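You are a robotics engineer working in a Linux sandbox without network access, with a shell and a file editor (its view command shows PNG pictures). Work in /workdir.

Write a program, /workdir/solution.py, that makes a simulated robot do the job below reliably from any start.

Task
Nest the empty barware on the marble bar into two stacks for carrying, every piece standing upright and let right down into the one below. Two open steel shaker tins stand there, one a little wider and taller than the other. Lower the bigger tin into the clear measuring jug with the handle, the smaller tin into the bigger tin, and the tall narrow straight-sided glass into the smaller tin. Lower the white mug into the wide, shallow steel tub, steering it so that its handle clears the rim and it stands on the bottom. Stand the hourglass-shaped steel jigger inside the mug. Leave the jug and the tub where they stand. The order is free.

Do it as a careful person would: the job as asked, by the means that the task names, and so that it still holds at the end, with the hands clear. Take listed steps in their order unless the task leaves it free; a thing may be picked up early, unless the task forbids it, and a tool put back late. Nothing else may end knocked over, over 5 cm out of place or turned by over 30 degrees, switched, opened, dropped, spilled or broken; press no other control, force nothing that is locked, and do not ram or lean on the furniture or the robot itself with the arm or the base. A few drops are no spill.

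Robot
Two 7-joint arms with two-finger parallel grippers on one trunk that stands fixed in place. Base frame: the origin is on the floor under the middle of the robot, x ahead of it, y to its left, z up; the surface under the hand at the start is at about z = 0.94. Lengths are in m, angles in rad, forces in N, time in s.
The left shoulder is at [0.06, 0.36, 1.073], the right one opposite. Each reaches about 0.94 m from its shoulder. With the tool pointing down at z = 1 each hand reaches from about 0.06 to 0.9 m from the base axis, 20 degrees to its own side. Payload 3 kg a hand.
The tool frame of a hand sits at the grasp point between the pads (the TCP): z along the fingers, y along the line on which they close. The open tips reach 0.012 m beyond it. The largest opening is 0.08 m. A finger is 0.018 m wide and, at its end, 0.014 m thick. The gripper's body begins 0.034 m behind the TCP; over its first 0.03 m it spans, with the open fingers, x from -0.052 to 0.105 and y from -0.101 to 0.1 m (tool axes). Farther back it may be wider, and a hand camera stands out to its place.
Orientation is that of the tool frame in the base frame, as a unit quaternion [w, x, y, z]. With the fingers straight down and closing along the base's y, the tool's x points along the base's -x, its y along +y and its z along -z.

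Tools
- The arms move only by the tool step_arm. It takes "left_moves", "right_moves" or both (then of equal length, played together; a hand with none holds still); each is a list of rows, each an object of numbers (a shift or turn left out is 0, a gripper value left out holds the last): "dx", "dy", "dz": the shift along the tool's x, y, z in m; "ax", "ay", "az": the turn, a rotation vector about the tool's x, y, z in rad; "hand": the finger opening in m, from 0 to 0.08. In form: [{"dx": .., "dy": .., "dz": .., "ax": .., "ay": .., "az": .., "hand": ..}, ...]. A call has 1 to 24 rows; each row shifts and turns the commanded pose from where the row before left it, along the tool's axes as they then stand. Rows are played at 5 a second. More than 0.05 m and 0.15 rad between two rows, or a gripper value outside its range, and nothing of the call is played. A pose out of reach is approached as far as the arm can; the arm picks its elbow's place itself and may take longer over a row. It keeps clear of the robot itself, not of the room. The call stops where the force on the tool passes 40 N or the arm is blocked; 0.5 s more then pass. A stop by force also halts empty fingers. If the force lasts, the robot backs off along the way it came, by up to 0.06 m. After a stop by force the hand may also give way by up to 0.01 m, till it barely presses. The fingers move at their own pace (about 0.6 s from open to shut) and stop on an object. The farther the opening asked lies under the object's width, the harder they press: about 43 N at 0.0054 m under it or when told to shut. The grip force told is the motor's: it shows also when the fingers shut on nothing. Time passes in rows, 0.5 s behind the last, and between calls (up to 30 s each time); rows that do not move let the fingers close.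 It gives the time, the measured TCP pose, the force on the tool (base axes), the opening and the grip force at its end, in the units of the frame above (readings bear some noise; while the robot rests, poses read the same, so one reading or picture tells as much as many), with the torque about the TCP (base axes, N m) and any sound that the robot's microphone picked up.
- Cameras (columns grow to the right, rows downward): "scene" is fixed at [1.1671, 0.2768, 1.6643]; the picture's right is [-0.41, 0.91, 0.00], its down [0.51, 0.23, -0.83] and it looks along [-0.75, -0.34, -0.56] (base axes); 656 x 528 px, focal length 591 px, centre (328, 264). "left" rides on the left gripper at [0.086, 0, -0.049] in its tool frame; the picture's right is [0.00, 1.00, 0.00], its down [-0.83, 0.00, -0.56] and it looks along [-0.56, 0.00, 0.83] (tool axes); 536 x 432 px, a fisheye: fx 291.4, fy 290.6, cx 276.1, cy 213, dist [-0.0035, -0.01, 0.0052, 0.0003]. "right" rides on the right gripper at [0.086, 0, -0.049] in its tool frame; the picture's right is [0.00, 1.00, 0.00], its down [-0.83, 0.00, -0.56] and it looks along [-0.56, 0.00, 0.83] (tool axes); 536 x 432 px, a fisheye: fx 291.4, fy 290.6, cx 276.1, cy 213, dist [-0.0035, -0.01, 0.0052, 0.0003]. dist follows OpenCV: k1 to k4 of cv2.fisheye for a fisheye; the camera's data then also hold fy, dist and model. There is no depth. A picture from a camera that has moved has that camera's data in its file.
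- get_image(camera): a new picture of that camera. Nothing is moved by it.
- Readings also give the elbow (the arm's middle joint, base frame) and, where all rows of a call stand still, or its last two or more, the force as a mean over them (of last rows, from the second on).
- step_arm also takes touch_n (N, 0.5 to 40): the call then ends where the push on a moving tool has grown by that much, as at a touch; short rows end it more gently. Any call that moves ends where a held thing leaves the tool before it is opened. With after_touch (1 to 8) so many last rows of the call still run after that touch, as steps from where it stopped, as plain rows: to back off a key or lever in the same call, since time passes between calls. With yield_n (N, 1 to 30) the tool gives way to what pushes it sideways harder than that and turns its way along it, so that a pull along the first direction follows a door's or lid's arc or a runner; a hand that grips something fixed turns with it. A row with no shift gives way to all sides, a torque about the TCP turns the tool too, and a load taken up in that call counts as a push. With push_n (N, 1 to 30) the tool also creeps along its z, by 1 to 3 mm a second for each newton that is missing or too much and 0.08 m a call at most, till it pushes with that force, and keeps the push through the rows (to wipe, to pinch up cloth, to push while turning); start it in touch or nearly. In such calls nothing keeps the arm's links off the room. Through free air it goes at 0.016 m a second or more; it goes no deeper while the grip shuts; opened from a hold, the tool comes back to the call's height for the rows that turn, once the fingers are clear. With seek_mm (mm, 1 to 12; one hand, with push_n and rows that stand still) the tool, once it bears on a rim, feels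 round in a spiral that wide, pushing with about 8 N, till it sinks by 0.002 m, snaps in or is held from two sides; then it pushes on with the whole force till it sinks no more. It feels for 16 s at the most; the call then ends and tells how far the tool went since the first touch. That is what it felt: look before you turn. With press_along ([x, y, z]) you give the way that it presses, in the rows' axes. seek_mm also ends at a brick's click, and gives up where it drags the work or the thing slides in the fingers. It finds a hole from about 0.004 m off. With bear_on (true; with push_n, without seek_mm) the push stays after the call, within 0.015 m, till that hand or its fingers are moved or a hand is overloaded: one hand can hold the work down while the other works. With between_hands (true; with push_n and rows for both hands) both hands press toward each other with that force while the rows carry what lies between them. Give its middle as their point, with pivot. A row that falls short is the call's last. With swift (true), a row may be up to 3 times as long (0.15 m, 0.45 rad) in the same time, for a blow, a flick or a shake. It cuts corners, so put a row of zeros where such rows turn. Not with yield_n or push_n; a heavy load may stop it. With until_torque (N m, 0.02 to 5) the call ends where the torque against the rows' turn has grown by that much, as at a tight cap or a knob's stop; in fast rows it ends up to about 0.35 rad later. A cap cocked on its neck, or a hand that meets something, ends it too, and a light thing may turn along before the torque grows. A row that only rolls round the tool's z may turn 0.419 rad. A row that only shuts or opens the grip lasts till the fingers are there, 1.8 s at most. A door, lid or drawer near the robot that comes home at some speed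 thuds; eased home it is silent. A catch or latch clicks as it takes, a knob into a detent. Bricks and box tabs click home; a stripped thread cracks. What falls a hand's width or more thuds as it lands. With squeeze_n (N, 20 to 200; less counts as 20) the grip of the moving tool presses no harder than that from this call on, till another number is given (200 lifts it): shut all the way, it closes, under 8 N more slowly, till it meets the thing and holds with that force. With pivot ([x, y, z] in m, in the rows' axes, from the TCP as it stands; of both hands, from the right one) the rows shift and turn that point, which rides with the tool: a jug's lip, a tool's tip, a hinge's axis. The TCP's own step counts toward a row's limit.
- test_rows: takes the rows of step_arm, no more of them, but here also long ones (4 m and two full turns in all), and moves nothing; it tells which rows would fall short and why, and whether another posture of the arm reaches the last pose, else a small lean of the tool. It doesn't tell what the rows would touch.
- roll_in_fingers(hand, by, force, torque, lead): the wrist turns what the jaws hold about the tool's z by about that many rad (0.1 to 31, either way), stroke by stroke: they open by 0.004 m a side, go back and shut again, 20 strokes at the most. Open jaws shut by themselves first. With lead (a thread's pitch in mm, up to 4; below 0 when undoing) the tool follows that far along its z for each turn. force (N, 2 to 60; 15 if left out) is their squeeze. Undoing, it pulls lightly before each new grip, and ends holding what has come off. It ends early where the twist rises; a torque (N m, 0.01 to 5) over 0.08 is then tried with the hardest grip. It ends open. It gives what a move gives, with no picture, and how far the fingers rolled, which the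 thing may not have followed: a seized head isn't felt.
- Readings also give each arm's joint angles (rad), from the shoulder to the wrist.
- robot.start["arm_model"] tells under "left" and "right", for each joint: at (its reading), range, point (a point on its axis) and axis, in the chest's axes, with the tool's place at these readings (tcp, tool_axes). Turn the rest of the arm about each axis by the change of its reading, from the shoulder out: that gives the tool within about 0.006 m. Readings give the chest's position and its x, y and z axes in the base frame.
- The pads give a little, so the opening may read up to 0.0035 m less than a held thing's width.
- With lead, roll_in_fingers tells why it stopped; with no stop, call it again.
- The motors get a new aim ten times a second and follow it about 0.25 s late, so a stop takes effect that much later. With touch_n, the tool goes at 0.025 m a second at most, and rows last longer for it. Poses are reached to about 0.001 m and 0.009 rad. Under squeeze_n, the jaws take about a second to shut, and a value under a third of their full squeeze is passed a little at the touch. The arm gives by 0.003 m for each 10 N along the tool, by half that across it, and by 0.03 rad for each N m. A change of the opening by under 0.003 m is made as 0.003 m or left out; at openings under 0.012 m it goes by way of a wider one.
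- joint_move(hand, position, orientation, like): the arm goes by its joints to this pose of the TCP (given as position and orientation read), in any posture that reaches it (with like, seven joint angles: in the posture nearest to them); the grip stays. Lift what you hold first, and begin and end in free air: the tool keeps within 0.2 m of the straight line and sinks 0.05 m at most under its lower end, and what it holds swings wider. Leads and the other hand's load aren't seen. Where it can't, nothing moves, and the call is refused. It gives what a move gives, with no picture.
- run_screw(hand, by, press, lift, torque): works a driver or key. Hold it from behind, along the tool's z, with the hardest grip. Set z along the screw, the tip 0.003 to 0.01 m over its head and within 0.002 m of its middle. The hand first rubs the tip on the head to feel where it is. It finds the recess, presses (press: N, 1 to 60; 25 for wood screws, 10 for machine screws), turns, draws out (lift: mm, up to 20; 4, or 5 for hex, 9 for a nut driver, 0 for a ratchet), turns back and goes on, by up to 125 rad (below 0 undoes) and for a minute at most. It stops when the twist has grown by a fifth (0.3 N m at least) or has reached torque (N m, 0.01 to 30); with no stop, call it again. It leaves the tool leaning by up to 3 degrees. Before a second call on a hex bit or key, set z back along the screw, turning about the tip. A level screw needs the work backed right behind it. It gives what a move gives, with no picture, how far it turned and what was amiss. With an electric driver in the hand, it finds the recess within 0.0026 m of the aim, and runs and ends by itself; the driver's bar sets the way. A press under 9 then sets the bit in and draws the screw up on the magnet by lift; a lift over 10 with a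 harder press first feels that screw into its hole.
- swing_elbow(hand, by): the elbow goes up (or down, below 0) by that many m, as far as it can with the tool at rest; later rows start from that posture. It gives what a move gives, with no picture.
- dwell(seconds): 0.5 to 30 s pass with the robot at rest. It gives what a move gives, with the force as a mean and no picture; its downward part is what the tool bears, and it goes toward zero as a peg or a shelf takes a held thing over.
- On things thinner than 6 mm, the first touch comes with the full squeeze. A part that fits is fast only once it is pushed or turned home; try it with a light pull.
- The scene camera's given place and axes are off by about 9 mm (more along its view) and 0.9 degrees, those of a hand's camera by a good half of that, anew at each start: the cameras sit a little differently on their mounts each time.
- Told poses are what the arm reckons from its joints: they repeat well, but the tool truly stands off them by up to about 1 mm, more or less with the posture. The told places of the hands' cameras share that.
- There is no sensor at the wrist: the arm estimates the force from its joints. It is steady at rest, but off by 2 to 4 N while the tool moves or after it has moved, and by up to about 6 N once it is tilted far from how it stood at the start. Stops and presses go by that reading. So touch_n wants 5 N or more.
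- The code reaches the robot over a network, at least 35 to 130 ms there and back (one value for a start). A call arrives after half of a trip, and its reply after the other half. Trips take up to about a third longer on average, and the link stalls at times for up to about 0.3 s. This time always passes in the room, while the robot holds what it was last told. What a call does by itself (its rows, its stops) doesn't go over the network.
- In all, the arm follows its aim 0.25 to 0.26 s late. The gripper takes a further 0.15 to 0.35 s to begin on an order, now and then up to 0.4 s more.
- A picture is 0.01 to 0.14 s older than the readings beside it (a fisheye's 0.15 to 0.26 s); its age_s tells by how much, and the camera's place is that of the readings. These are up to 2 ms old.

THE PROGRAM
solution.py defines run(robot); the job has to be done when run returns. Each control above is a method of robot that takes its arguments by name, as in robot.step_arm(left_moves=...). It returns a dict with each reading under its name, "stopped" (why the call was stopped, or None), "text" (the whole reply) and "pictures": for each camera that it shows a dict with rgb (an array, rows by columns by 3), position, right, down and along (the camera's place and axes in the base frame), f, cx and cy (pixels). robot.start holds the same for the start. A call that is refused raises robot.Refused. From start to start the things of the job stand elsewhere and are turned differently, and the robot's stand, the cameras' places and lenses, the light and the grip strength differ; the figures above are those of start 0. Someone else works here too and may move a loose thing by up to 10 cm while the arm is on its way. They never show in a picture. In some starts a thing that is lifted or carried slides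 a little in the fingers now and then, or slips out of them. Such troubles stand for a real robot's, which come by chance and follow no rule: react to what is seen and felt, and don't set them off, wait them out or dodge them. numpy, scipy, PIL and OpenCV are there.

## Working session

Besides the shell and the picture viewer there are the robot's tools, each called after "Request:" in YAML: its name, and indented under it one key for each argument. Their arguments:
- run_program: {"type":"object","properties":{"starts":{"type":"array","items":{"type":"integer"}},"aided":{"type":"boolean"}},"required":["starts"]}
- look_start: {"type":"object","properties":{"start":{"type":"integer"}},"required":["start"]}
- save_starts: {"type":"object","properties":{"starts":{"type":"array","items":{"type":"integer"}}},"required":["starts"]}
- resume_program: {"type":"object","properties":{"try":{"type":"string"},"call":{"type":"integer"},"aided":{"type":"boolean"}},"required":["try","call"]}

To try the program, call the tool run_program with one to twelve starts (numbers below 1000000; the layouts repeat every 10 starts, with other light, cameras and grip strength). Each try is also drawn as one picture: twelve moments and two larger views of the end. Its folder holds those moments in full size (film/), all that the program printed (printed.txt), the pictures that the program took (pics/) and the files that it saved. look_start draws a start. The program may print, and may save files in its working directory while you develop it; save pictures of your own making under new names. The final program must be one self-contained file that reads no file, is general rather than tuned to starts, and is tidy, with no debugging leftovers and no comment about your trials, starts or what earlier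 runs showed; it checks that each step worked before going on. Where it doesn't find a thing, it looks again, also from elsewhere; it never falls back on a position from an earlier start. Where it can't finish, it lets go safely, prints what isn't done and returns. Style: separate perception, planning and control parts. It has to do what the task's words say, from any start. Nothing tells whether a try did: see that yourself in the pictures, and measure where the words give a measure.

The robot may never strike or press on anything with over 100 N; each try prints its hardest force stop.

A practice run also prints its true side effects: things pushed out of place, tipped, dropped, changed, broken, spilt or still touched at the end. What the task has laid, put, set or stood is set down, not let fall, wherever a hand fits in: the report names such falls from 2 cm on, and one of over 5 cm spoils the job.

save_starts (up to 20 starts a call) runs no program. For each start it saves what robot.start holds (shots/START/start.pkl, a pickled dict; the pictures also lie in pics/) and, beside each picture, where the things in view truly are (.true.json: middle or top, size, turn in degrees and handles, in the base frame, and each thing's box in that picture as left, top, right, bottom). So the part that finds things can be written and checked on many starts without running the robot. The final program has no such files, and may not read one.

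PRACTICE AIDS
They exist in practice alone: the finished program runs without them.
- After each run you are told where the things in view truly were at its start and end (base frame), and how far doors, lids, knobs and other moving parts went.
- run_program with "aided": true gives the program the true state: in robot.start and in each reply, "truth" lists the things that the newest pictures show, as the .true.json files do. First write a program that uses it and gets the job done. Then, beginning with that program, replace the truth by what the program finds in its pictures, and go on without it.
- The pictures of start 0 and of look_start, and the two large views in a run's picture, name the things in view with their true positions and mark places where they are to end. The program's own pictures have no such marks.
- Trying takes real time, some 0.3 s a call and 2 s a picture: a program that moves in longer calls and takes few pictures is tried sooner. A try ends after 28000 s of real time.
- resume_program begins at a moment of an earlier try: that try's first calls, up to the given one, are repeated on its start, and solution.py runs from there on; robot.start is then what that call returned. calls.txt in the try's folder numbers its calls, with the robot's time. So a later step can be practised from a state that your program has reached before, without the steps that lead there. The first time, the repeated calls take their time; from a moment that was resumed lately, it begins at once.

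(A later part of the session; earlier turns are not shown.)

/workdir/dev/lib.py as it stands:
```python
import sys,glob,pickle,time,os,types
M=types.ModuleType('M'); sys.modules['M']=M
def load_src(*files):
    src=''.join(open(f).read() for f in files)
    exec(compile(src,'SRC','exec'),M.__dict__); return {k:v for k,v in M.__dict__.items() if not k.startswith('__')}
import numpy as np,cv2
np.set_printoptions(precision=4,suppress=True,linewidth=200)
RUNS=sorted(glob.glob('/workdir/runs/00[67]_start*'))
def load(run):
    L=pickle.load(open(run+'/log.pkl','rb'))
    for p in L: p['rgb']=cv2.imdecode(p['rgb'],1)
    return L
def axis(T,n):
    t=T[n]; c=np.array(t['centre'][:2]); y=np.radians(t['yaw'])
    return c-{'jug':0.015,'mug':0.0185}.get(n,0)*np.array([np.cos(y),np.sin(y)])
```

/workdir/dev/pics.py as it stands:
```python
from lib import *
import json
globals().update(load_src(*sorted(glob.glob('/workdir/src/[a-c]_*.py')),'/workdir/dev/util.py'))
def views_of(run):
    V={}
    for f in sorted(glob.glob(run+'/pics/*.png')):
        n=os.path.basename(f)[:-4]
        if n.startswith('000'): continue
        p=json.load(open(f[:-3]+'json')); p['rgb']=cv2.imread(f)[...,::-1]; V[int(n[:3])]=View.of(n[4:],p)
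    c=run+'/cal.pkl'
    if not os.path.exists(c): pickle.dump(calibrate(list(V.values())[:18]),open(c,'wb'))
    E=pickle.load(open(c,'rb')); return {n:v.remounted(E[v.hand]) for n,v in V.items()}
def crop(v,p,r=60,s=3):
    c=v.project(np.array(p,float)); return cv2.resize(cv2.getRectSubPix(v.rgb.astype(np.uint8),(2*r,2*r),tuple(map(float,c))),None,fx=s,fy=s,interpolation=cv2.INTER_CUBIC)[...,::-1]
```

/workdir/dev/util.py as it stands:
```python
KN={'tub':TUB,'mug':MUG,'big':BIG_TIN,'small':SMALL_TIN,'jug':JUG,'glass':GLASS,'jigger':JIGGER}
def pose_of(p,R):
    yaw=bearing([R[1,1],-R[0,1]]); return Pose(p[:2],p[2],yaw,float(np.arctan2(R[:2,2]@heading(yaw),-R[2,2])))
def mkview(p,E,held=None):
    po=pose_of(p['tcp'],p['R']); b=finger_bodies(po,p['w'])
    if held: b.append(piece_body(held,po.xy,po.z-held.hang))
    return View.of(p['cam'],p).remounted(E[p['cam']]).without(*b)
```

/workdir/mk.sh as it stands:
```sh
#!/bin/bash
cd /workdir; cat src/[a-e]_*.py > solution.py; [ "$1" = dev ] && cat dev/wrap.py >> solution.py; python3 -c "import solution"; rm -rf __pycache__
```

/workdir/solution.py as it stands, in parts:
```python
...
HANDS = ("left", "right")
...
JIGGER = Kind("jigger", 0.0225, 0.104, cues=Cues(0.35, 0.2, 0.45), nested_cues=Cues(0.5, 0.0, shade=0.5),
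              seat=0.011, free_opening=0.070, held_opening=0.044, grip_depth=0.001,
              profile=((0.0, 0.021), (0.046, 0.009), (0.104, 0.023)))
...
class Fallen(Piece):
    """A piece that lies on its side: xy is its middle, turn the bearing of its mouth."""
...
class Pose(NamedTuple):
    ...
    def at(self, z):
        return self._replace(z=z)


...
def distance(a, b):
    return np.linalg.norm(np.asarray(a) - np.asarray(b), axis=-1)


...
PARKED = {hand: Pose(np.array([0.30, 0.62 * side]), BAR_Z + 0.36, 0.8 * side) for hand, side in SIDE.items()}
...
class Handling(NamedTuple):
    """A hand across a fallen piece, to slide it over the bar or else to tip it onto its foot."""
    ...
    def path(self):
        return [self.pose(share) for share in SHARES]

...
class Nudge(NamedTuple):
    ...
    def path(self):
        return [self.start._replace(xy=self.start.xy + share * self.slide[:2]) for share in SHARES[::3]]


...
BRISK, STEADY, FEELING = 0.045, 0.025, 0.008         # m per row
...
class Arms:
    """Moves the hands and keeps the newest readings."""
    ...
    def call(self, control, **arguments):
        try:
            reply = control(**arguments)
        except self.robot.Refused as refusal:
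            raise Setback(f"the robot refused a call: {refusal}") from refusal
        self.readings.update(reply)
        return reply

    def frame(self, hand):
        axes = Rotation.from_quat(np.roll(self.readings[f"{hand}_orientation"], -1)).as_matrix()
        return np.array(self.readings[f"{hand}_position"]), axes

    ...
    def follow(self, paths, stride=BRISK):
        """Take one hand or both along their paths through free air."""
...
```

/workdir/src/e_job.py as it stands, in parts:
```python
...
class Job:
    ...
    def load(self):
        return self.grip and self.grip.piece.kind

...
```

```bash
cd /workdir; grep -vE 'SEE (bar|near0.030N )|HANDLE' runs/024_start107/trace.txt | cut -c1-210 | head -64
```

```text
   FALLEN jigger views 18 pic 17 [0.78 0.72] (array([0.588, 0.005]), 129) ([0.588, 0.007, 0.962], 89)
NUDGE left [ 0.586 -0.05 ] [-158.   27.] [0.047 0.038 0.   ] turn 129
 376.9 l stand_up/nudge/approach/travel 24 [0.5515, 0.0254, 1.2218] w 0.0217 F [-0.2, -1.6, 2.2] elb 1.37 rt 8  
 378.6 l stand_up/nudge/approach/travel 6 [0.5838, -0.0517, 1.0778] w 0.0217 F [0.2, -1.1, 1.3] elb 1.28 rt 2  
 380.6 l nest/stand_up/nudge/approach/set_fingers 5 [0.584, -0.0518, 1.0779] w 0.0 F [0.7, -1.0, 1.0] elb 1.28 rt 2  
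 382.1 l nudge/approach/descend/lower 1 [0.5855, -0.0494, 1.0781] w 0.0 F [0.3, -2.3, 1.1] elb 1.28 rt 2  
 387.1 l nudge/approach/descend/lower 14 [0.5864, -0.05, 0.9703] w 0.0 F [0.3, -1.5, 3.0] elb 1.26 rt 6  
 390.0 l work/nest/stand_up/nudge 8 [0.6328, -0.0129, 0.9712] w 0.0 F [0.8, -3.3, 2.1] elb 1.24 rt 6  
 395.2 l stand_up/check_left/inspect/travel 23 [0.5475, 0.0094, 1.2099] w 0.0 F [2.4, -1.1, 1.6] elb 1.37 rt 15  
 398.3 l stand_up/check_left/inspect/travel 6 [0.6156, 0.134, 1.2099] w 0.0 F [1.5, -1.9, 1.0] elb 1.37 rt 6  
   FALLEN jigger views 2 pic 19 [0.52] NONE ([0.611, 0.031, 0.962], 89)
LEFT jigger left Fallen [0.635 0.043] yaw -158 lean 27 ([0.611, 0.031, 0.962], 89)
RECOVER the jigger is not seen as it was let go
 402.6 l recover/search_nearby/inspect/travel 6 [0.5488, 0.0099, 1.2101] w 0.0 F [1.1, -1.5, 2.1] elb 1.37 rt 10  
 405.6 l recover/search_nearby/inspect/travel 6 [0.6164, 0.1341, 1.2097] w 0.0 F [2.1, -1.1, 1.8] elb 1.37 rt 6  
   FALLEN jigger views 2 pic 21 [0.47] NONE ([0.611, 0.031, 0.962], 89)
 411.8 l recover/survey/sweep/clear_for 17 [0.3002, 0.6203, 1.2989] w 0.0 F [1.9, -1.1, 3.6] elb 1.29 rt 16  
   FALLEN jigger views 18 pic 39 [0.87 0.8 ] (array([0.612, 0.031]), 155) ([0.611, 0.031, 0.962], 89)
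 469.4 l nest/stand_up/handle/approach/travel 23 [0.6582, 0.0101, 1.0224] w 0.0 F [0.0, -1.8, 1.6] elb 1.23 rt 21  
 471.8 l work/nest/stand_up/handle/approach/set_fingers 5 [0.6585, 0.0104, 1.0229] w 0.08 F [-0.1, -1.7, 1.7] elb 1.23 rt 6  
 472.6 l stand_up/handle/approach/descend/lower 1 [0.6563, 0.0109, 1.0227] w 0.08 F [0.9, -1.5, 1.4] elb 1.23 rt 3  
 475.4 l stand_up/handle/approach/descend/lower 7 [0.6558, 0.0106, 0.9669] w 0.08 F [1.3, -1.3, 2.3] elb 1.23 rt 8  
 477.4 l work/nest/stand_up/handle/set_fingers 5 [0.6558, 0.0106, 0.967] w 0.04 F [1.3, -1.4, 2.4] elb 1.23 rt 4  
 480.6 l work/nest/stand_up/handle 13 [0.5898, 0.1918, 0.967] w 0.04 F [1.7, -3.0, 1.3] elb 1.35 rt 7  
 481.3 l work/nest/stand_up/handle/lower 1 [0.59, 0.1916, 0.967] w 0.04 F [1.9, -3.1, 1.7] elb 1.35 rt 2  
 482.4 l work/nest/stand_up/handle/lower 1 [0.5899, 0.1915, 0.967] w 0.04 F [2.1, -3.1, 1.0] elb 1.35 rt 2  stopped in row 1 (left hand): the force on the tool changed by as much as was asked; the commanded pos
 484.4 l work/nest/stand_up/handle/set_fingers 5 [0.5899, 0.1915, 0.9669] w 0.08 F [2.2, -3.2, 0.9] elb 1.35 rt 5  
 487.5 l stand_up/check_left/inspect/travel 13 [0.4874, 0.1776, 1.2107] w 0.08 F [1.6, -1.1, 1.6] elb 1.40 rt 11  
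 490.5 l stand_up/check_left/inspect/travel 6 [0.5209, 0.3145, 1.2108] w 0.08 F [1.5, -0.9, 2.1] elb 1.40 rt 6  
   FALLEN jigger views 2 pic 41 [0.9] (array([0.561, 0.229]), 127) ([0.561, 0.231, 0.962], 89)
LEFT jigger left Fallen [0.562 0.231] yaw -55 lean -20 ([0.561, 0.231, 0.962], 89)
 495.3 l nest/stand_up/handle/approach/travel 11 [0.5318, 0.2692, 1.0611] w 0.08 F [0.9, -1.0, 3.4] elb 1.39 rt 11  
 496.9 l work/nest/stand_up/handle/approach/set_fingers 5 [0.5319, 0.2692, 1.0616] w 0.08 F [0.9, -0.9, 3.2] elb 1.39 rt 4  
 497.6 l stand_up/handle/approach/descend/lower 1 [0.5327, 0.2687, 1.0616] w 0.08 F [0.9, -0.8, 2.9] elb 1.39 rt 3  
 502.1 l stand_up/handle/approach/descend/lower 12 [0.5316, 0.2682, 0.9673] w 0.08 F [1.6, -1.0, 2.5] elb 1.40 rt 13  
 504.0 l work/nest/stand_up/handle/set_fingers 5 [0.5316, 0.2682, 0.9674] w 0.0446 F [1.5, -1.1, 2.4] elb 1.40 rt 4  
 508.4 l work/nest/stand_up/handle 13 [0.6049, 0.1644, 1.0576] w 0.0443 F [0.1, -2.4, -1.2] elb 1.17 rt 8  stopped in row 13 (left hand): the arm was blocked (upper arm on something outside); the commanded pose
 510.6 l work/nest/stand_up/handle/set_fingers 5 [0.6049, 0.1643, 1.0577] w 0.08 F [0.1, -2.5, -0.6] elb 1.17 rt 5  
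RECOVER stopped in row 13 (left hand): the arm was blocked (upper arm on something outside); the commanded pose is now the measured one
 514.1 l recover/search_nearby/inspect/travel 15 [0.4857, 0.1767, 1.2103] w 0.08 F [1.5, -0.1, 2.0] elb 1.40 rt 11  
 517.1 l recover/search_nearby/inspect/travel 6 [0.5201, 0.3129, 1.2088] w 0.08 F [1.4, -1.1, 1.7] elb 1.39 rt 5  
   FALLEN jigger views 2 pic 43 [0.22] NONE ([0.606, 0.169, 0.992], 0)
 522.5 l recover/survey/sweep/clear_for 12 [0.2998, 0.6192, 1.3006] w 0.08 F [2.4, -2.5, 1.8] elb 1.34 rt 13  
 566.6 r work/nest/pick_up/set_fingers 5 [0.2992, -0.6222, 1.3012] w 0.0701 F [0.2, 0.4, -0.4] elb 1.38 rt 5  
 572.0 r work/nest/pick_up/travel 24 [0.6058, 0.1695, 1.1888] w 0.0701 F [-0.5, 0.8, 1.2] elb 1.26 rt 17  
 573.2 r work/nest/pick_up/travel 3 [0.6057, 0.1703, 1.099] w 0.0701 F [-1.1, -0.3, 1.6] elb 1.28 rt 5  
   SEE near0.030 jigger views 1 pic 62 score 0.61/0.22 [0.6074 0.1699] ok err 1.6
 575.1 r work/nest/pick_up/descend/lower 1 [0.6069, 0.1696, 1.098] w 0.0701 F [-1.6, -0.6, -0.3] elb 1.28 rt 3  
 577.9 r work/nest/pick_up/descend/lower 7 [0.6072, 0.17, 1.044] w 0.0701 F [-0.3, 1.1, 0.0] elb 1.28 rt 8  
 579.9 r work/nest/pick_up/set_fingers 5 [0.6074, 0.1701, 1.0441] w 0.0446 F [0.0, 1.2, 0.1] elb 1.28 rt 5  
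PUT jigger right lean 10 yaw 44 -> 13 True
 585.3 r work/nest/put_down/travel 24 [0.7552, -0.1577, 1.2266] w 0.045 F [0.8, -0.1, -0.7] elb 1.31 rt 12 held jigger off [-1.2  0.7] dz -0.6 tilt 1 
 586.9 r work/nest/put_down/travel 5 [0.7745, -0.2007, 1.1605] w 0.045 F [-1.8, -0.2, 0.6] elb 1.31 rt 3 held jigger off [-1.5  0.7] dz -0.5 tilt 1 
   SEE near0.030NL mug views 1 pic 63 score 0.69/0.50 [ 0.7746 -0.1991] ok err 2.0
 588.9 r work/nest/put_down/lower 1 [0.7743, -0.1994, 1.1603] w 0.045 F [-0.9, -1.3, 1.9] elb 1.31 rt 2 held jigger off [-1.3  0.4] dz -1.3 tilt 1 
 594.2 r work/nest/put_down/lower 14 [0.7736, -0.1992, 1.0552] w 0.045 F [0.7, -0.7, 0.7] elb 1.31 rt 11 held jigger off [-1.6  0.2] dz -1.2 tilt 1 stopped in row 14 (right hand): the force on the tool changed 
 596.2 r work/nest/put_down/let_go/set_fingers 5 [0.7736, -0.1992, 1.0552] w 0.0698 F [0.4, -0.6, 0.0] elb 1.31 rt 3 held jigger off [-1.6  1.2] dz -1.2 tilt 0 
 598.5 r put_down/check_left/inspect/travel 8 [0.732, -0.2808, 1.2103] w 0.0698 F [1.4, 1.3, 1.5] elb 1.33 rt 3  
 601.6 r put_down/check_left/inspect/travel 6 [0.7004, -0.1439, 1.2097] w 0.0698 F [-0.3, -0.2, 0.2] elb 1.33 rt 3  
   SEE near0.015N jigger views 2 pic 65 score 0.72/0.25 [ 0.773  -0.1988] ok err 1.3
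 607.2 r pick_up/can_reach/way_to/clear_for 18 [0.3013, -0.6213, 1.2983] w 0.0698 F [-1.2, 0.1, 0.1] elb 1.38 rt 6  
 609.6 l work/nest/pick_up/set_fingers 5 [0.3001, 0.6185, 1.2993] w 0.08 F [1.9, -1.6, 1.9] elb 1.32 rt 3  
 613.2 l work/nest/pick_up/travel 15 [0.3659, 0.1684, 1.1253] w 0.08 F [2.1, -1.2, 1.4] elb 1.37 rt 5  
   SEE near0.030 glass views 1 pic 66 score 0.56/0.16 [0.3666 0.1687] ok err 1.7
```

View /workdir/runs/024_start107/film.png

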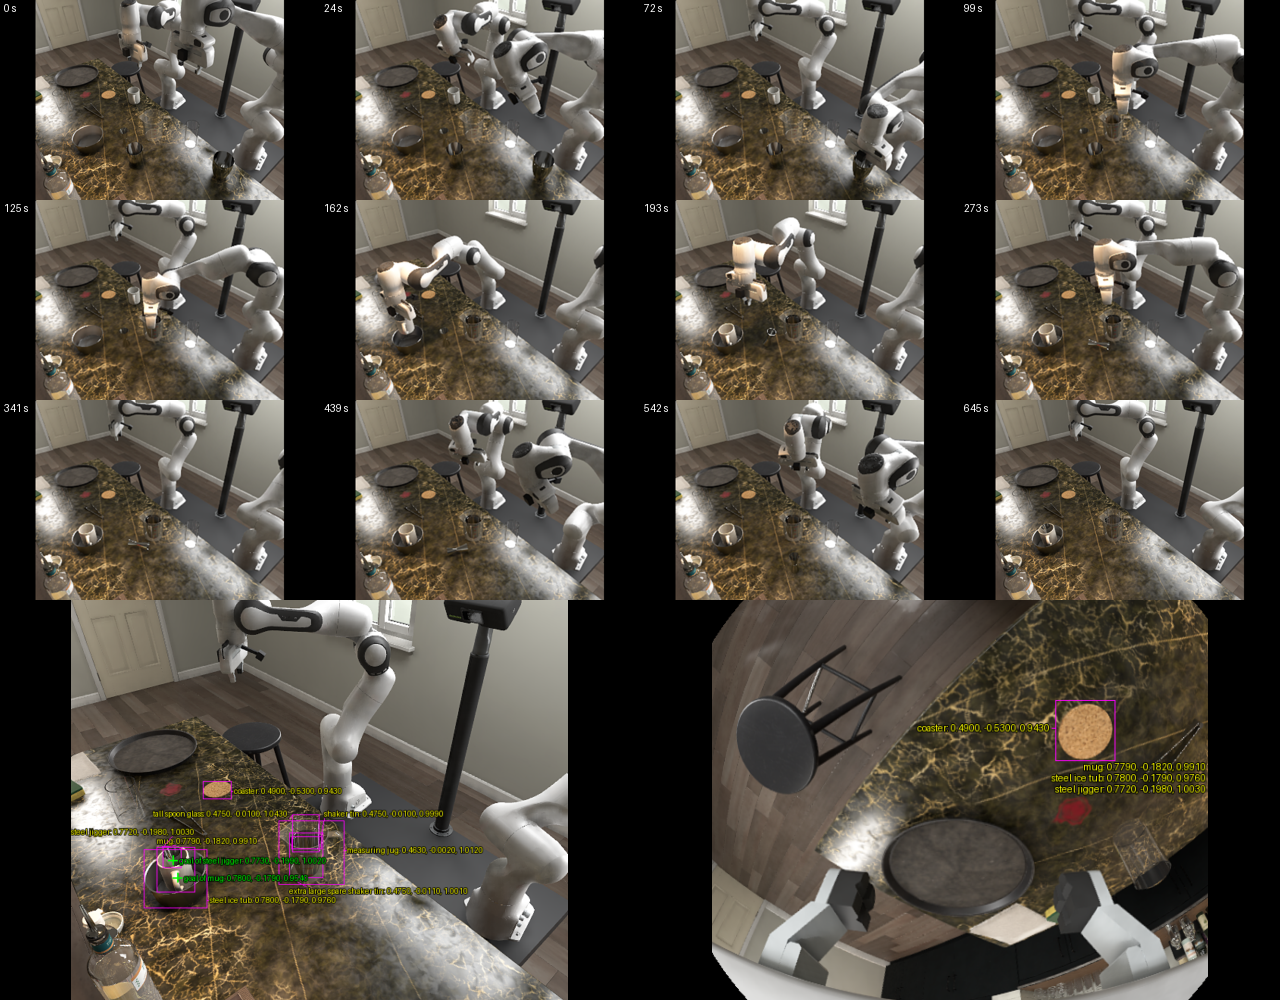

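```bash
cd /workdir && grep -H END runs/01[579]_*/trace.txt runs/022_*/trace.txt | cut -d' ' -f1,6-8 | tr '\n' ';'; echo; grep -h 'stand_up/handle [0-9]' runs/01[579]_*/trace.txt runs/022_*/trace.txt | cut -c1-130; grep -h 'LEFT.*Piece' runs/01[579]_*/trace.txt runs/022_*/trace.txt; awk '$2>500 && $2<512' runs/024_start107/calls.txt; ls runs/024_start107/film; cd dev; cat > t_x.py <<'EOF'
from pics import *
run='/workdir/runs/024_start107'; L=load(run)
i=sorted([i for i in range(18) if L[i]['cam']=='left'],key=lambda i:-L[i]['tcp'][1])[:3]; print([L[k]['tcp'] for k in i])
cv2.imwrite('../v/r.png',np.hstack([L[k]['rgb'][...,::-1] for k in i]))
EOF
python3 t_x.py
```

```text
runs/015_start62/trace.txt:END lowest elbow 1.121;runs/015_start63/trace.txt:END lowest elbow 1.064;runs/017_start63/trace.txt:END lowest elbow 1.174;runs/019_start60/trace.txt:END lowest elbow 1.137;runs/019_start61/trace.txt:END lowest elbow 1.224;runs/019_start64/trace.txt:END lowest elbow 1.257;runs/019_start65/trace.txt:END lowest elbow 1.233;runs/019_start66/trace.txt:END lowest elbow 1.234;runs/019_start67/trace.txt:END lowest elbow 1.277;runs/019_start68/trace.txt:END lowest elbow 1.270;runs/019_start69/trace.txt:END lowest elbow 1.221;runs/022_start60/trace.txt:END lowest elbow 1.258;runs/022_start61/trace.txt:END lowest elbow 1.253;runs/022_start62/trace.txt:END lowest elbow 1.200;runs/022_start63/trace.txt:END lowest elbow 1.206;runs/022_start64/trace.txt:END lowest elbow 1.257;runs/022_start65/trace.txt:END lowest elbow 1.168;runs/022_start66/trace.txt:END lowest elbow 1.211;runs/022_start69/trace.txt:END lowest elbow 1.146;
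 378.4 l work/nest/stand_up/handle 10 [0.5205, -0.0036, 0.9673] w 0.0222 F [-0.2, 1.0, 1.6] elb 1.36 rt 9  
 414.9 r work/nest/stand_up/handle 13 [0.5265, -0.01, 1.0421] w 0.0 F [1.4, -0.5, 1.3] elb 1.37 rt 11  stopped in row 9 (right han
 517.6 l work/nest/stand_up/handle 10 [0.4982, 0.0212, 0.9676] w 0.023 F [-0.3, -0.1, 1.9] elb 1.32 rt 9  
 554.9 r work/nest/stand_up/handle 13 [0.5459, -0.0326, 1.0456] w 0.0435 F [2.6, 0.3, 0.6] elb 1.33 rt 11  
 620.3 l work/nest/stand_up/handle 13 [0.434, 0.2412, 1.0849] w 0.0663 F [0.5, 0.9, -3.7] elb 1.14 rt 9  
 379.1 l work/nest/stand_up/handle 10 [0.4353, 0.1611, 0.9676] w 0.0215 F [0.5, 0.7, 0.7] elb 1.39 rt 9  
 485.5 l work/nest/stand_up/handle 13 [0.5132, 0.1619, 1.0452] w 0.0447 F [0.4, 0.4, 0.9] elb 1.28 rt 11  
 562.2 r work/nest/stand_up/handle 19 [0.5632, 0.1028, 0.9792] w 0.0655 F [-0.8, 1.7, -0.2] elb 1.31 rt 11  
 595.8 l work/nest/stand_up/handle 13 [0.4909, 0.2617, 1.0847] w 0.067 F [-0.8, -0.6, -1.0] elb 1.36 rt 8  
 301.2 l work/nest/stand_up/handle 10 [0.5964, -0.0189, 0.9671] w 0.0216 F [-0.7, 0.1, 0.5] elb 1.31 rt 10  
 336.4 r work/nest/stand_up/handle 13 [0.6106, -0.0886, 1.0465] w 0.044 F [-1.5, 0.8, 0.5] elb 1.36 rt 12  
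 397.3 l work/nest/stand_up/handle 10 [0.5098, 0.01, 0.9789] w 0.0645 F [-0.1, 0.7, 1.0] elb 1.37 rt 7  
 422.2 l work/nest/stand_up/handle 13 [0.4536, 0.0972, 1.0842] w 0.0664 F [-1.5, 0.4, 4.0] elb 1.39 rt 8  
 389.3 l work/nest/stand_up/handle 10 [0.5343, 0.0735, 0.9677] w 0.0217 F [3.5, 0.2, 2.6] elb 1.37 rt 10  
 493.2 l work/nest/stand_up/handle 13 [0.5216, 0.1476, 1.0444] w 0.0447 F [0.0, -1.3, 2.1] elb 1.39 rt 11  
 566.1 l work/nest/stand_up/handle 13 [0.4091, 0.4534, 1.0836] w 0.0635 F [-0.1, 0.0, 4.1] elb 1.38 rt 7  
 671.1 l work/nest/stand_up/handle 13 [0.4142, 0.432, 1.0852] w 0.0675 F [1.5, -2.4, -0.3] elb 1.38 rt 9  
 305.6 l work/nest/stand_up/handle 19 [0.531, 0.055, 0.9673] w 0.0447 F [0.9, -0.5, -1.3] elb 1.37 rt 15  
 332.9 l work/nest/stand_up/handle 13 [0.5497, 0.1799, 1.0443] w 0.0447 F [1.0, -0.8, 0.3] elb 1.38 rt 13  
 403.9 l work/nest/stand_up/handle 13 [0.4124, 0.3287, 1.0838] w 0.0661 F [3.7, -0.2, -0.7] elb 1.34 rt 9  
 317.3 l work/nest/stand_up/handle 10 [0.5667, 0.0119, 0.9676] w 0.0218 F [0.5, 1.0, 0.6] elb 1.35 rt 9  
 346.4 l work/nest/stand_up/handle 13 [0.609, 0.071, 1.0441] w 0.0442 F [0.4, 0.5, 1.0] elb 1.30 rt 12  
 426.4 l work/nest/stand_up/handle 19 [0.5033, 0.1397, 0.9777] w 0.0624 F [-0.4, 2.8, 1.5] elb 1.39 rt 12  
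 456.0 l work/nest/stand_up/handle 13 [0.4066, 0.1052, 1.0855] w 0.0664 F [2.3, 1.4, -2.8] elb 1.37 rt 6  
 443.3 l work/nest/stand_up/handle 13 [0.6615, 0.1037, 0.9676] w 0.0218 F [-0.1, -1.6, -1.2] elb 1.32 rt 7  
 471.3 l work/nest/stand_up/handle 13 [0.6694, 0.176, 1.0457] w 0.0443 F [-1.3, -2.4, 1.2] elb 1.35 rt 8  
LEFT jigger left Piece [ 0.516 -0.071] yaw 59 lean 48 ([0.524, -0.066, 0.992], 0)
LEFT glass left Piece [0.495 0.199] yaw -67 lean -60 ([0.495, 0.207, 1.015], 0)
LEFT jigger left Piece [ 0.513 -0.022] yaw 68 lean 48 ([0.509, -0.017, 0.992], 0)
LEFT jigger left Piece [0.679 0.205] yaw -81 lean 60 ([0.679, 0.204, 0.992], 0)
LEFT glass right Piece [0.359 0.135] yaw -7 lean 70 ([0.37, 0.134, 1.015], 0)
LEFT jigger left Piece [0.617 0.204] yaw 71 lean -90 ([0.618, 0.202, 0.992], 0)
LEFT jigger right Piece [ 0.543 -0.03 ] yaw 131 lean 48 ([0.556, -0.016, 0.992], 0)
LEFT glass left Piece [0.432 0.24 ] yaw -146 lean 48 ([0.414, 0.224, 1.015], 0)
LEFT jigger left Piece [0.51  0.161] yaw -160 lean 48 ([0.507, 0.166, 0.992], 0)
LEFT glass left Piece [0.493 0.259] yaw -66 lean 48 ([0.497, 0.241, 1.015], 0)
LEFT jigger right Piece [ 0.61  -0.085] yaw 102 lean 48 ([0.598, -0.088, 0.992], 0)
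LEFT glass left Piece [0.457 0.094] yaw -57 lean 60 ([0.457, 0.091, 1.015], 0)
LEFT jigger left Piece [0.521 0.143] yaw -98 lean 60 ([0.515, 0.144, 0.992], 0)
LEFT glass left Piece [0.409 0.448] yaw -79 lean 60 ([0.412, 0.431, 1.015], 0)
LEFT glass left Piece [0.415 0.428] yaw -70 lean 48 ([0.421, 0.411, 1.015], 0)
LEFT jigger left Piece [0.548 0.175] yaw -98 lean 70 ([0.546, 0.172, 0.992], 0)
LEFT glass left Piece [0.415 0.326] yaw -56 lean 48 ([0.426, 0.316, 1.015], 0)
LEFT jigger left Piece [0.607 0.068] yaw -125 lean 70 ([0.605, 0.067, 0.992], 0)
LEFT glass left Piece [0.41  0.107] yaw 19 lean 48 ([0.417, 0.119, 1.015], 0)
LEFT jigger left Piece [0.669 0.173] yaw -97 lean 48 ([0.667, 0.171, 0.992], 0)
299 502.1 s step_arm
300 504.0 s step_arm
301 508.4 s step_arm
302 510.6 s step_arm
00_0s.png
01_24s.png
02_72s.png
03_99s.png
04_125s.png
05_162s.png
06_193s.png
07_273s.png
08_341s.png
09_439s.png
10_542s.png
11_645s.png
[array([0.3794, 0.4016, 1.2802]), array([0.54  , 0.3996, 1.2804]), array([0.6491, 0.3984, 1.2503])]
```

View /workdir/v/r.png

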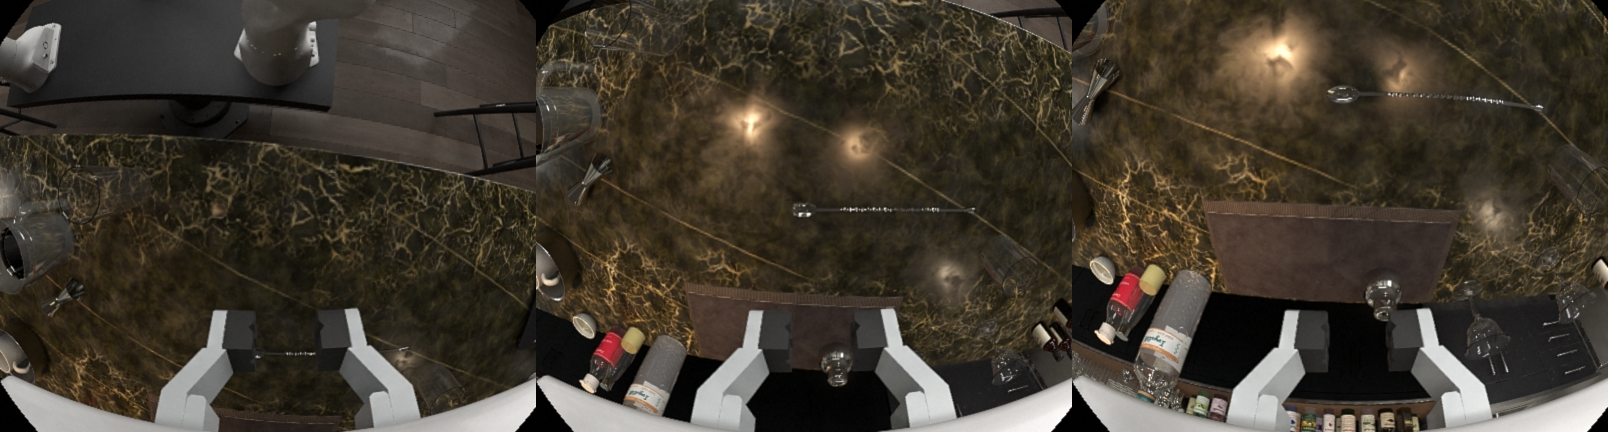

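```bash
cd /workdir && grep -H -E 'elb 1\.([01][0-9]|2[01])' runs/01[579]_*/trace.txt runs/02[124]_*/trace.txt | sed 's/trace.txt//; s/runs.//; s/ F \[[^]]*\]//' | cut -c1-130; python3 -c "
import pickle;s=pickle.load(open('shots/107/start.pkl','rb'));m=s['arm_model']['left'];print(m)"
```

```text
015_start62/: 201.9 r  7 [0.7268, -0.0372, 1.1728] w 0.08 elb 1.21  
015_start62/: 461.6 l work/nest/stand_up/travel 20 [0.4263, 0.3569, 1.0423] w 0.08 elb 1.16  
015_start62/: 462.4 l work/nest/stand_up/descend/lower 1 [0.4268, 0.3589, 1.0424] w 0.08 elb 1.15  
015_start62/: 465.6 l work/nest/stand_up/descend/lower 9 [0.4267, 0.3582, 0.9767] w 0.08 elb 1.15  
015_start62/: 467.5 l work/nest/stand_up/set_fingers 5 [0.4267, 0.3584, 0.9766] w 0.0657 elb 1.15  
015_start62/: 568.9 l work/nest/stand_up 13 [0.511, -0.0256, 1.0462] w 0.0445 elb 1.12  
015_start62/: 569.7 l work/nest/stand_up/lower 1 [0.5122, -0.0248, 1.0464] w 0.0445 elb 1.12  
015_start62/: 570.7 l work/nest/stand_up/lower 1 [0.512, -0.025, 1.0463] w 0.0445 elb 1.12  stopped in row 1 (left hand): the forc
015_start62/: 572.6 l work/nest/stand_up/set_fingers 5 [0.5119, -0.025, 1.0463] w 0.0796 elb 1.12  
015_start63/: 280.9 l  12 [0.6875, 0.1114, 1.0366] w 0.044 elb 1.19 held jigger off [-3.5 30.6] dz 11.4 tilt 38 
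015_start63/: 282.9 l set_fingers 5 [0.6873, 0.1114, 1.0369] w 0.08 elb 1.18 held jigger off [ 3.7 17.6] dz -23.9 tilt 89 
015_start63/: 380.7 l work/nest/stand_up/set_fingers 5 [0.2991, 0.619, 1.3008] w 0.08 elb 1.21  
015_start63/: 546.0 l work/nest/stand_up/descend/lower 24 [0.46, 0.214, 1.0388] w 0.08 elb 1.06  
015_start63/: 546.8 l work/nest/stand_up/descend/lower 21 [0.4586, 0.214, 1.0402] w 0.08 elb 1.06  
015_start63/: 547.5 l work/nest/stand_up/descend/lower 24 [0.4584, 0.2128, 1.0401] w 0.08 elb 1.06  
015_start63/: 548.3 l work/nest/stand_up/descend/lower 10 [0.4575, 0.2124, 1.04] w 0.08 elb 1.06  
015_start63/: 550.2 l work/recover/inspect/travel 17 [0.4478, 0.2053, 1.2107] w 0.08 elb 1.09  
015_start63/: 551.0 l work/recover/inspect/travel 11 [0.4471, 0.2041, 1.2113] w 0.08 elb 1.09  
015_start63/: 551.9 l withdraw/clear_for 14 [0.4418, 0.2156, 1.2146] w 0.08 elb 1.09  
015_start63/: 552.7 l withdraw/clear_for 10 [0.4363, 0.2263, 1.2179] w 0.08 elb 1.09  
017_start63/: 292.7 l  12 [0.6881, 0.1123, 1.0371] w 0.044 elb 1.19 held jigger off [-3.1 30.7] dz 10.9 tilt 38 
017_start63/: 294.9 l set_fingers 5 [0.6875, 0.1118, 1.037] w 0.08 elb 1.19 held jigger off [-1.5 15.2] dz -24.0 tilt 89 
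017_start63/: 397.9 l work/nest/stand_up/travel 23 [0.6924, 0.0776, 1.0211] w 0.08 elb 1.20  
017_start63/: 398.6 l work/nest/stand_up/descend/lower 1 [0.6911, 0.0778, 1.0209] w 0.08 elb 1.21  
017_start63/: 401.4 l work/nest/stand_up/descend/lower 7 [0.6928, 0.0773, 0.972] w 0.08 elb 1.20  
017_start63/: 657.4 r work/nest/pick_up/travel 4 [0.622, 0.2022, 1.1005] w 0.0698 elb 1.19  
017_start63/: 659.3 r work/nest/pick_up/descend/lower 1 [0.6189, 0.2027, 1.1009] w 0.0698 elb 1.19  
017_start63/: 662.2 r work/nest/pick_up/descend/lower 8 [0.6187, 0.2026, 1.0428] w 0.0698 elb 1.17  
017_start63/: 664.2 r work/nest/pick_up/set_fingers 5 [0.6186, 0.2027, 1.043] w 0.044 elb 1.17  
019_start60/: 620.3 l work/nest/stand_up/handle 13 [0.434, 0.2412, 1.0849] w 0.0663 elb 1.14 rt 9  
019_start60/: 621.1 l work/nest/stand_up/handle/lower 1 [0.4355, 0.2426, 1.0849] w 0.0663 elb 1.14 rt 2  
019_start60/: 622.3 l work/nest/stand_up/handle/lower 1 [0.435, 0.2424, 1.0823] w 0.0663 elb 1.14 rt 3  stopped in row 1 (left han
019_start60/: 624.5 l work/nest/stand_up/handle/set_fingers 5 [0.436, 0.243, 1.0822] w 0.08 elb 1.14 rt 4  
019_start60/: 669.4 r work/nest/pick_up/descend/lower 8 [0.4164, 0.224, 1.0703] w 0.08 elb 1.21 rt 7  
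019_start60/: 671.4 r work/nest/pick_up/set_fingers 5 [0.4161, 0.2242, 1.0704] w 0.0657 elb 1.21 rt 3  
022_start62/: 205.3 r  7 [0.7263, -0.0392, 1.1761] w 0.08 elb 1.20 rt 5  
022_start62/: 206.2 r  1 [0.726, -0.0407, 1.1772] w 0.08 elb 1.20 rt 3  
022_start63/: 282.4 l  10 [0.6874, 0.1125, 1.0369] w 0.0445 elb 1.21 rt 4 held jigger off [-3.4 29.5] dz 10.1 tilt 38 
022_start63/: 284.6 l set_fingers 5 [0.6873, 0.112, 1.0365] w 0.0795 elb 1.21 rt 4 held jigger off [-2.3 13. ] dz -23.5 tilt 89 
022_start65/: 566.9 r recover/survey/sweep/clear_for 17 [0.2984, -0.6199, 1.2983] w 0.0796 elb 1.19 rt 12  
022_start65/: 637.2 r withdraw/clear_for 17 [0.2998, -0.6198, 1.3006] w 0.0796 elb 1.17 rt 17  
022_start66/: 388.9 r survey/sweep/clear_for 17 [0.298, -0.6201, 1.2985] w 0.0215 elb 1.21 rt 14  
022_start69/: 286.9 l handle 13 [0.6191, -0.1957, 0.9682] w 0.0218 elb 1.18 rt 6  
022_start69/: 287.7 l handle/lower 1 [0.6191, -0.196, 0.9678] w 0.0218 elb 1.18 rt 1  
022_start69/: 288.5 l handle/lower 1 [0.6187, -0.1952, 0.9667] w 0.0218 elb 1.18 rt 1  
022_start69/: 289.2 l handle/lower 1 [0.6187, -0.1952, 0.9667] w 0.0218 elb 1.18 rt 1  
022_start69/: 292.2 l handle/set_fingers 5 [0.6187, -0.1949, 0.9666] w 0.08 elb 1.18 rt 6  
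022_start69/: 296.5 l nudge/approach/travel/way_to/clear_for 24 [0.6189, -0.1944, 1.0318] w 0.08 elb 1.15 rt 5  
022_start69/: 297.3 l nudge/approach/travel/way_to/clear_for 2 [0.6189, -0.1944, 1.0317] w 0.08 elb 1.15 rt 2  
024_start107/: 508.4 l work/nest/stand_up/handle 13 [0.6049, 0.1644, 1.0576] w 0.0443 elb 1.17 rt 8  stopped in row 13 (left hand)
024_start107/: 510.6 l work/nest/stand_up/handle/set_fingers 5 [0.6049, 0.1643, 1.0577] w 0.08 elb 1.17 rt 5  
{'at': [0.3817, -0.32568, 0.15551, 1.52577, 0.05288, 1.93609, 0.54768], 'range': [[-2.86234, 2.86234], [-1.72788, 1.72788], [-2.86234, 2.86234], [0.10472, 3.03687], [-2.86234, 2.86234], [-0.57596, 3.12414], [-3.64774, 2.07694]], 'point': [[0.06, 0.36, 0.0], [0.06, 0.36, 0.0], [-0.0338, 0.3977, 0.2994], [0.0331, 0.357, 0.3255], [0.3115, 0.1818, 0.54], [0.3115, 0.1818, 0.54], [0.3868, 0.1359, 0.4331]], 'axis': [[0.0, 0.0, -1.0], [0.3725, 0.928, 0.0], [0.2969, -0.1192, -0.9474], [0.5043, 0.8621, 0.0496], [-0.7967, 0.4866, -0.3584], [0.5212, 0.8535, 0.0001], [-0.0012, 0.0005, 1.0]], 'slides': [False, False, False, False, False, False, False], 'tcp': [0.3869, 0.1359, 0.3331], 'tool_axes': [[-1.0, 0.0006, -0.0012], [0.0006, 1.0, -0.0005], [0.0012, -0.0005, -1.0]]}
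```

```bash
cd /workdir && ./mk.sh && cat >> solution.py <<'EOF'

def run(robot):
    A=Arms(robot); h='left'; A.follow({k:[PARKED[k]] for k in HANDS})
    def rep(t): print(t,'t%.1f'%A.readings['time_s'],np.round(A.readings['left_elbow'],2),np.round(A.readings['left_joint angles'],1))
    H=Handling(Fallen(JIGGER,np.array([0.561,0.229]),turn=np.radians(127)),h,0.099,-np.pi,np.radians(20)); path=[p.at(p.z+0.15) for p in H.path]
    for swing in (0,1):
        A.follow({h:[path[0].at(1.25),path[0]]}); rep('start')
        for i in range(1,13,3):
            try: A.follow({h:path[i:i+3]},STEADY)
            except Setback as e: print(e)
            rep(' %d'%i)
            if swing and A.readings['left_elbow'][2]<1.3:
                p=A.frame(h)[0]; r=A.call(robot.swing_elbow,hand=h,by=0.2); rep('  swung %.1fmm %s'%(1000*distance(p,A.frame(h)[0]),r['text'].split('time_s')[0][:110].replace('\n',' ')))
        A.follow({h:[path[-1].at(1.28),PARKED[h]]}); rep('parked')
        for _ in range(2):
            try: r=A.call(robot.swing_elbow,hand=h,by=0.2); rep('  swung %s %s'%(r['stopped'],r['text'].split('time_s')[0][:110].replace('\n',' ')))
            except Setback as e: print(e)
EOF
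```

```text
(no output)
```

Request:
run_program:
  starts: [7]
  aided: true

```text
start 7: the program ran to its end; ended at 39 s after 22 calls; force stops 0; side effects: none; picture: runs/025_start7/film.png
truly, at the start (base frame, m): extra large spare shaker tin middle [0.384, 0.38, 0.997], turned -103.0 degrees; measuring jug middle [0.463, -0.002, 1.012], turned 146.0 degrees; shaker tin middle [0.649, 0.074, 0.99], turned -2.0 degrees; tall spoon glass middle [0.365, 0.169, 1.015], turned -20.0 degrees; mug middle [0.395, -0.33, 0.987], turned 58.0 degrees; steel ice tub middle [0.78, -0.179, 0.976], turned 29.0 degrees; steel jigger middle [0.63, -0.055, 0.992], turned 78.0 degrees; steel ice tongs middle [0.659, -0.4, 0.951], turned -82.0 degrees
truly, at the end (base frame, m): extra large spare shaker tin middle [0.384, 0.38, 0.997], turned -103.0 degrees; measuring jug middle [0.463, -0.002, 1.012], turned 146.0 degrees; shaker tin middle [0.649, 0.074, 0.99], turned -2.0 degrees; tall spoon glass middle [0.365, 0.169, 1.015], turned -20.0 degrees; mug middle [0.395, -0.33, 0.987], turned 58.0 degrees; steel ice tub middle [0.78, -0.179, 0.976], turned 29.0 degrees; steel jigger middle [0.63, -0.055, 0.992], turned 78.0 degrees; coaster middle [0.49, -0.53, 0.943], turned -78.0 degrees
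start t6.8 [0.03 0.41 1.39] [ 0.5 -0.4 -0.4  2.4  0.1  0.8 -0.8]
 1 t8.0 [0.08 0.37 1.4 ] [ 0.5 -0.2 -0.3  2.1 -0.1  1.3 -0.6]
 4 t9.9 [0.16 0.32 1.38] [ 0.5  0.1 -0.2  1.6 -0.2  1.8 -0.6]
 7 t11.2 [0.26 0.25 1.31] [ 0.6  0.5 -0.2  1.1 -0.4  2.3 -0.7]
the arm fell short
 10 t14.0 [0.32 0.2  1.19] [ 0.6  1.  -0.3  0.4 -0.6  2.6 -1. ]
parked t18.6 [-0.09  0.41  1.36] [ 0.  -0.7 -0.5  2.  -0.3  1.8  0.4]
  swung None  t20.3 [-0.04  0.31  1.38] [-0.6 -0.6 -0.1  2.  -0.1  1.7  0.1]
  swung None  t21.2 [-0.04  0.31  1.38] [-0.6 -0.6 -0.1  2.  -0.1  1.7  0.1]
start t25.0 [0.03 0.36 1.4 ] [ 0.1 -0.4  0.   2.4  0.3  0.9 -1. ]
 1 t26.2 [0.08 0.35 1.4 ] [ 0.1 -0.2  0.2  2.1  0.   1.3 -0.7]
 4 t27.4 [0.17 0.33 1.38] [ 0.1  0.1  0.2  1.6 -0.3  1.8 -0.6]
 7 t28.8 [0.27 0.27 1.31] [ 0.3  0.5  0.3  1.1 -0.5  2.3 -0.6]
the arm fell short
 10 t30.9 [0.32 0.2  1.19] [ 0.5  1.   0.1  0.4 -0.8  2.7 -0.9]
  swung 0.5mm  t32.2 [0.32 0.21 1.2 ] [ 0.5  0.9  0.1  0.4 -0.8  2.6 -0.9]
parked t37.0 [-0.04  0.31  1.38] [-0.6 -0.6 -0.2  2.  -0.1  1.7  0.1]
  swung None  t38.0 [-0.04  0.31  1.38] [-0.6 -0.6 -0.2  2.  -0.1  1.7  0.1]
  swung None  t38.9 [-0.04  0.31  1.38] [-0.6 -0.6 -0.2  2.  -0.1  1.7  0.1]
```

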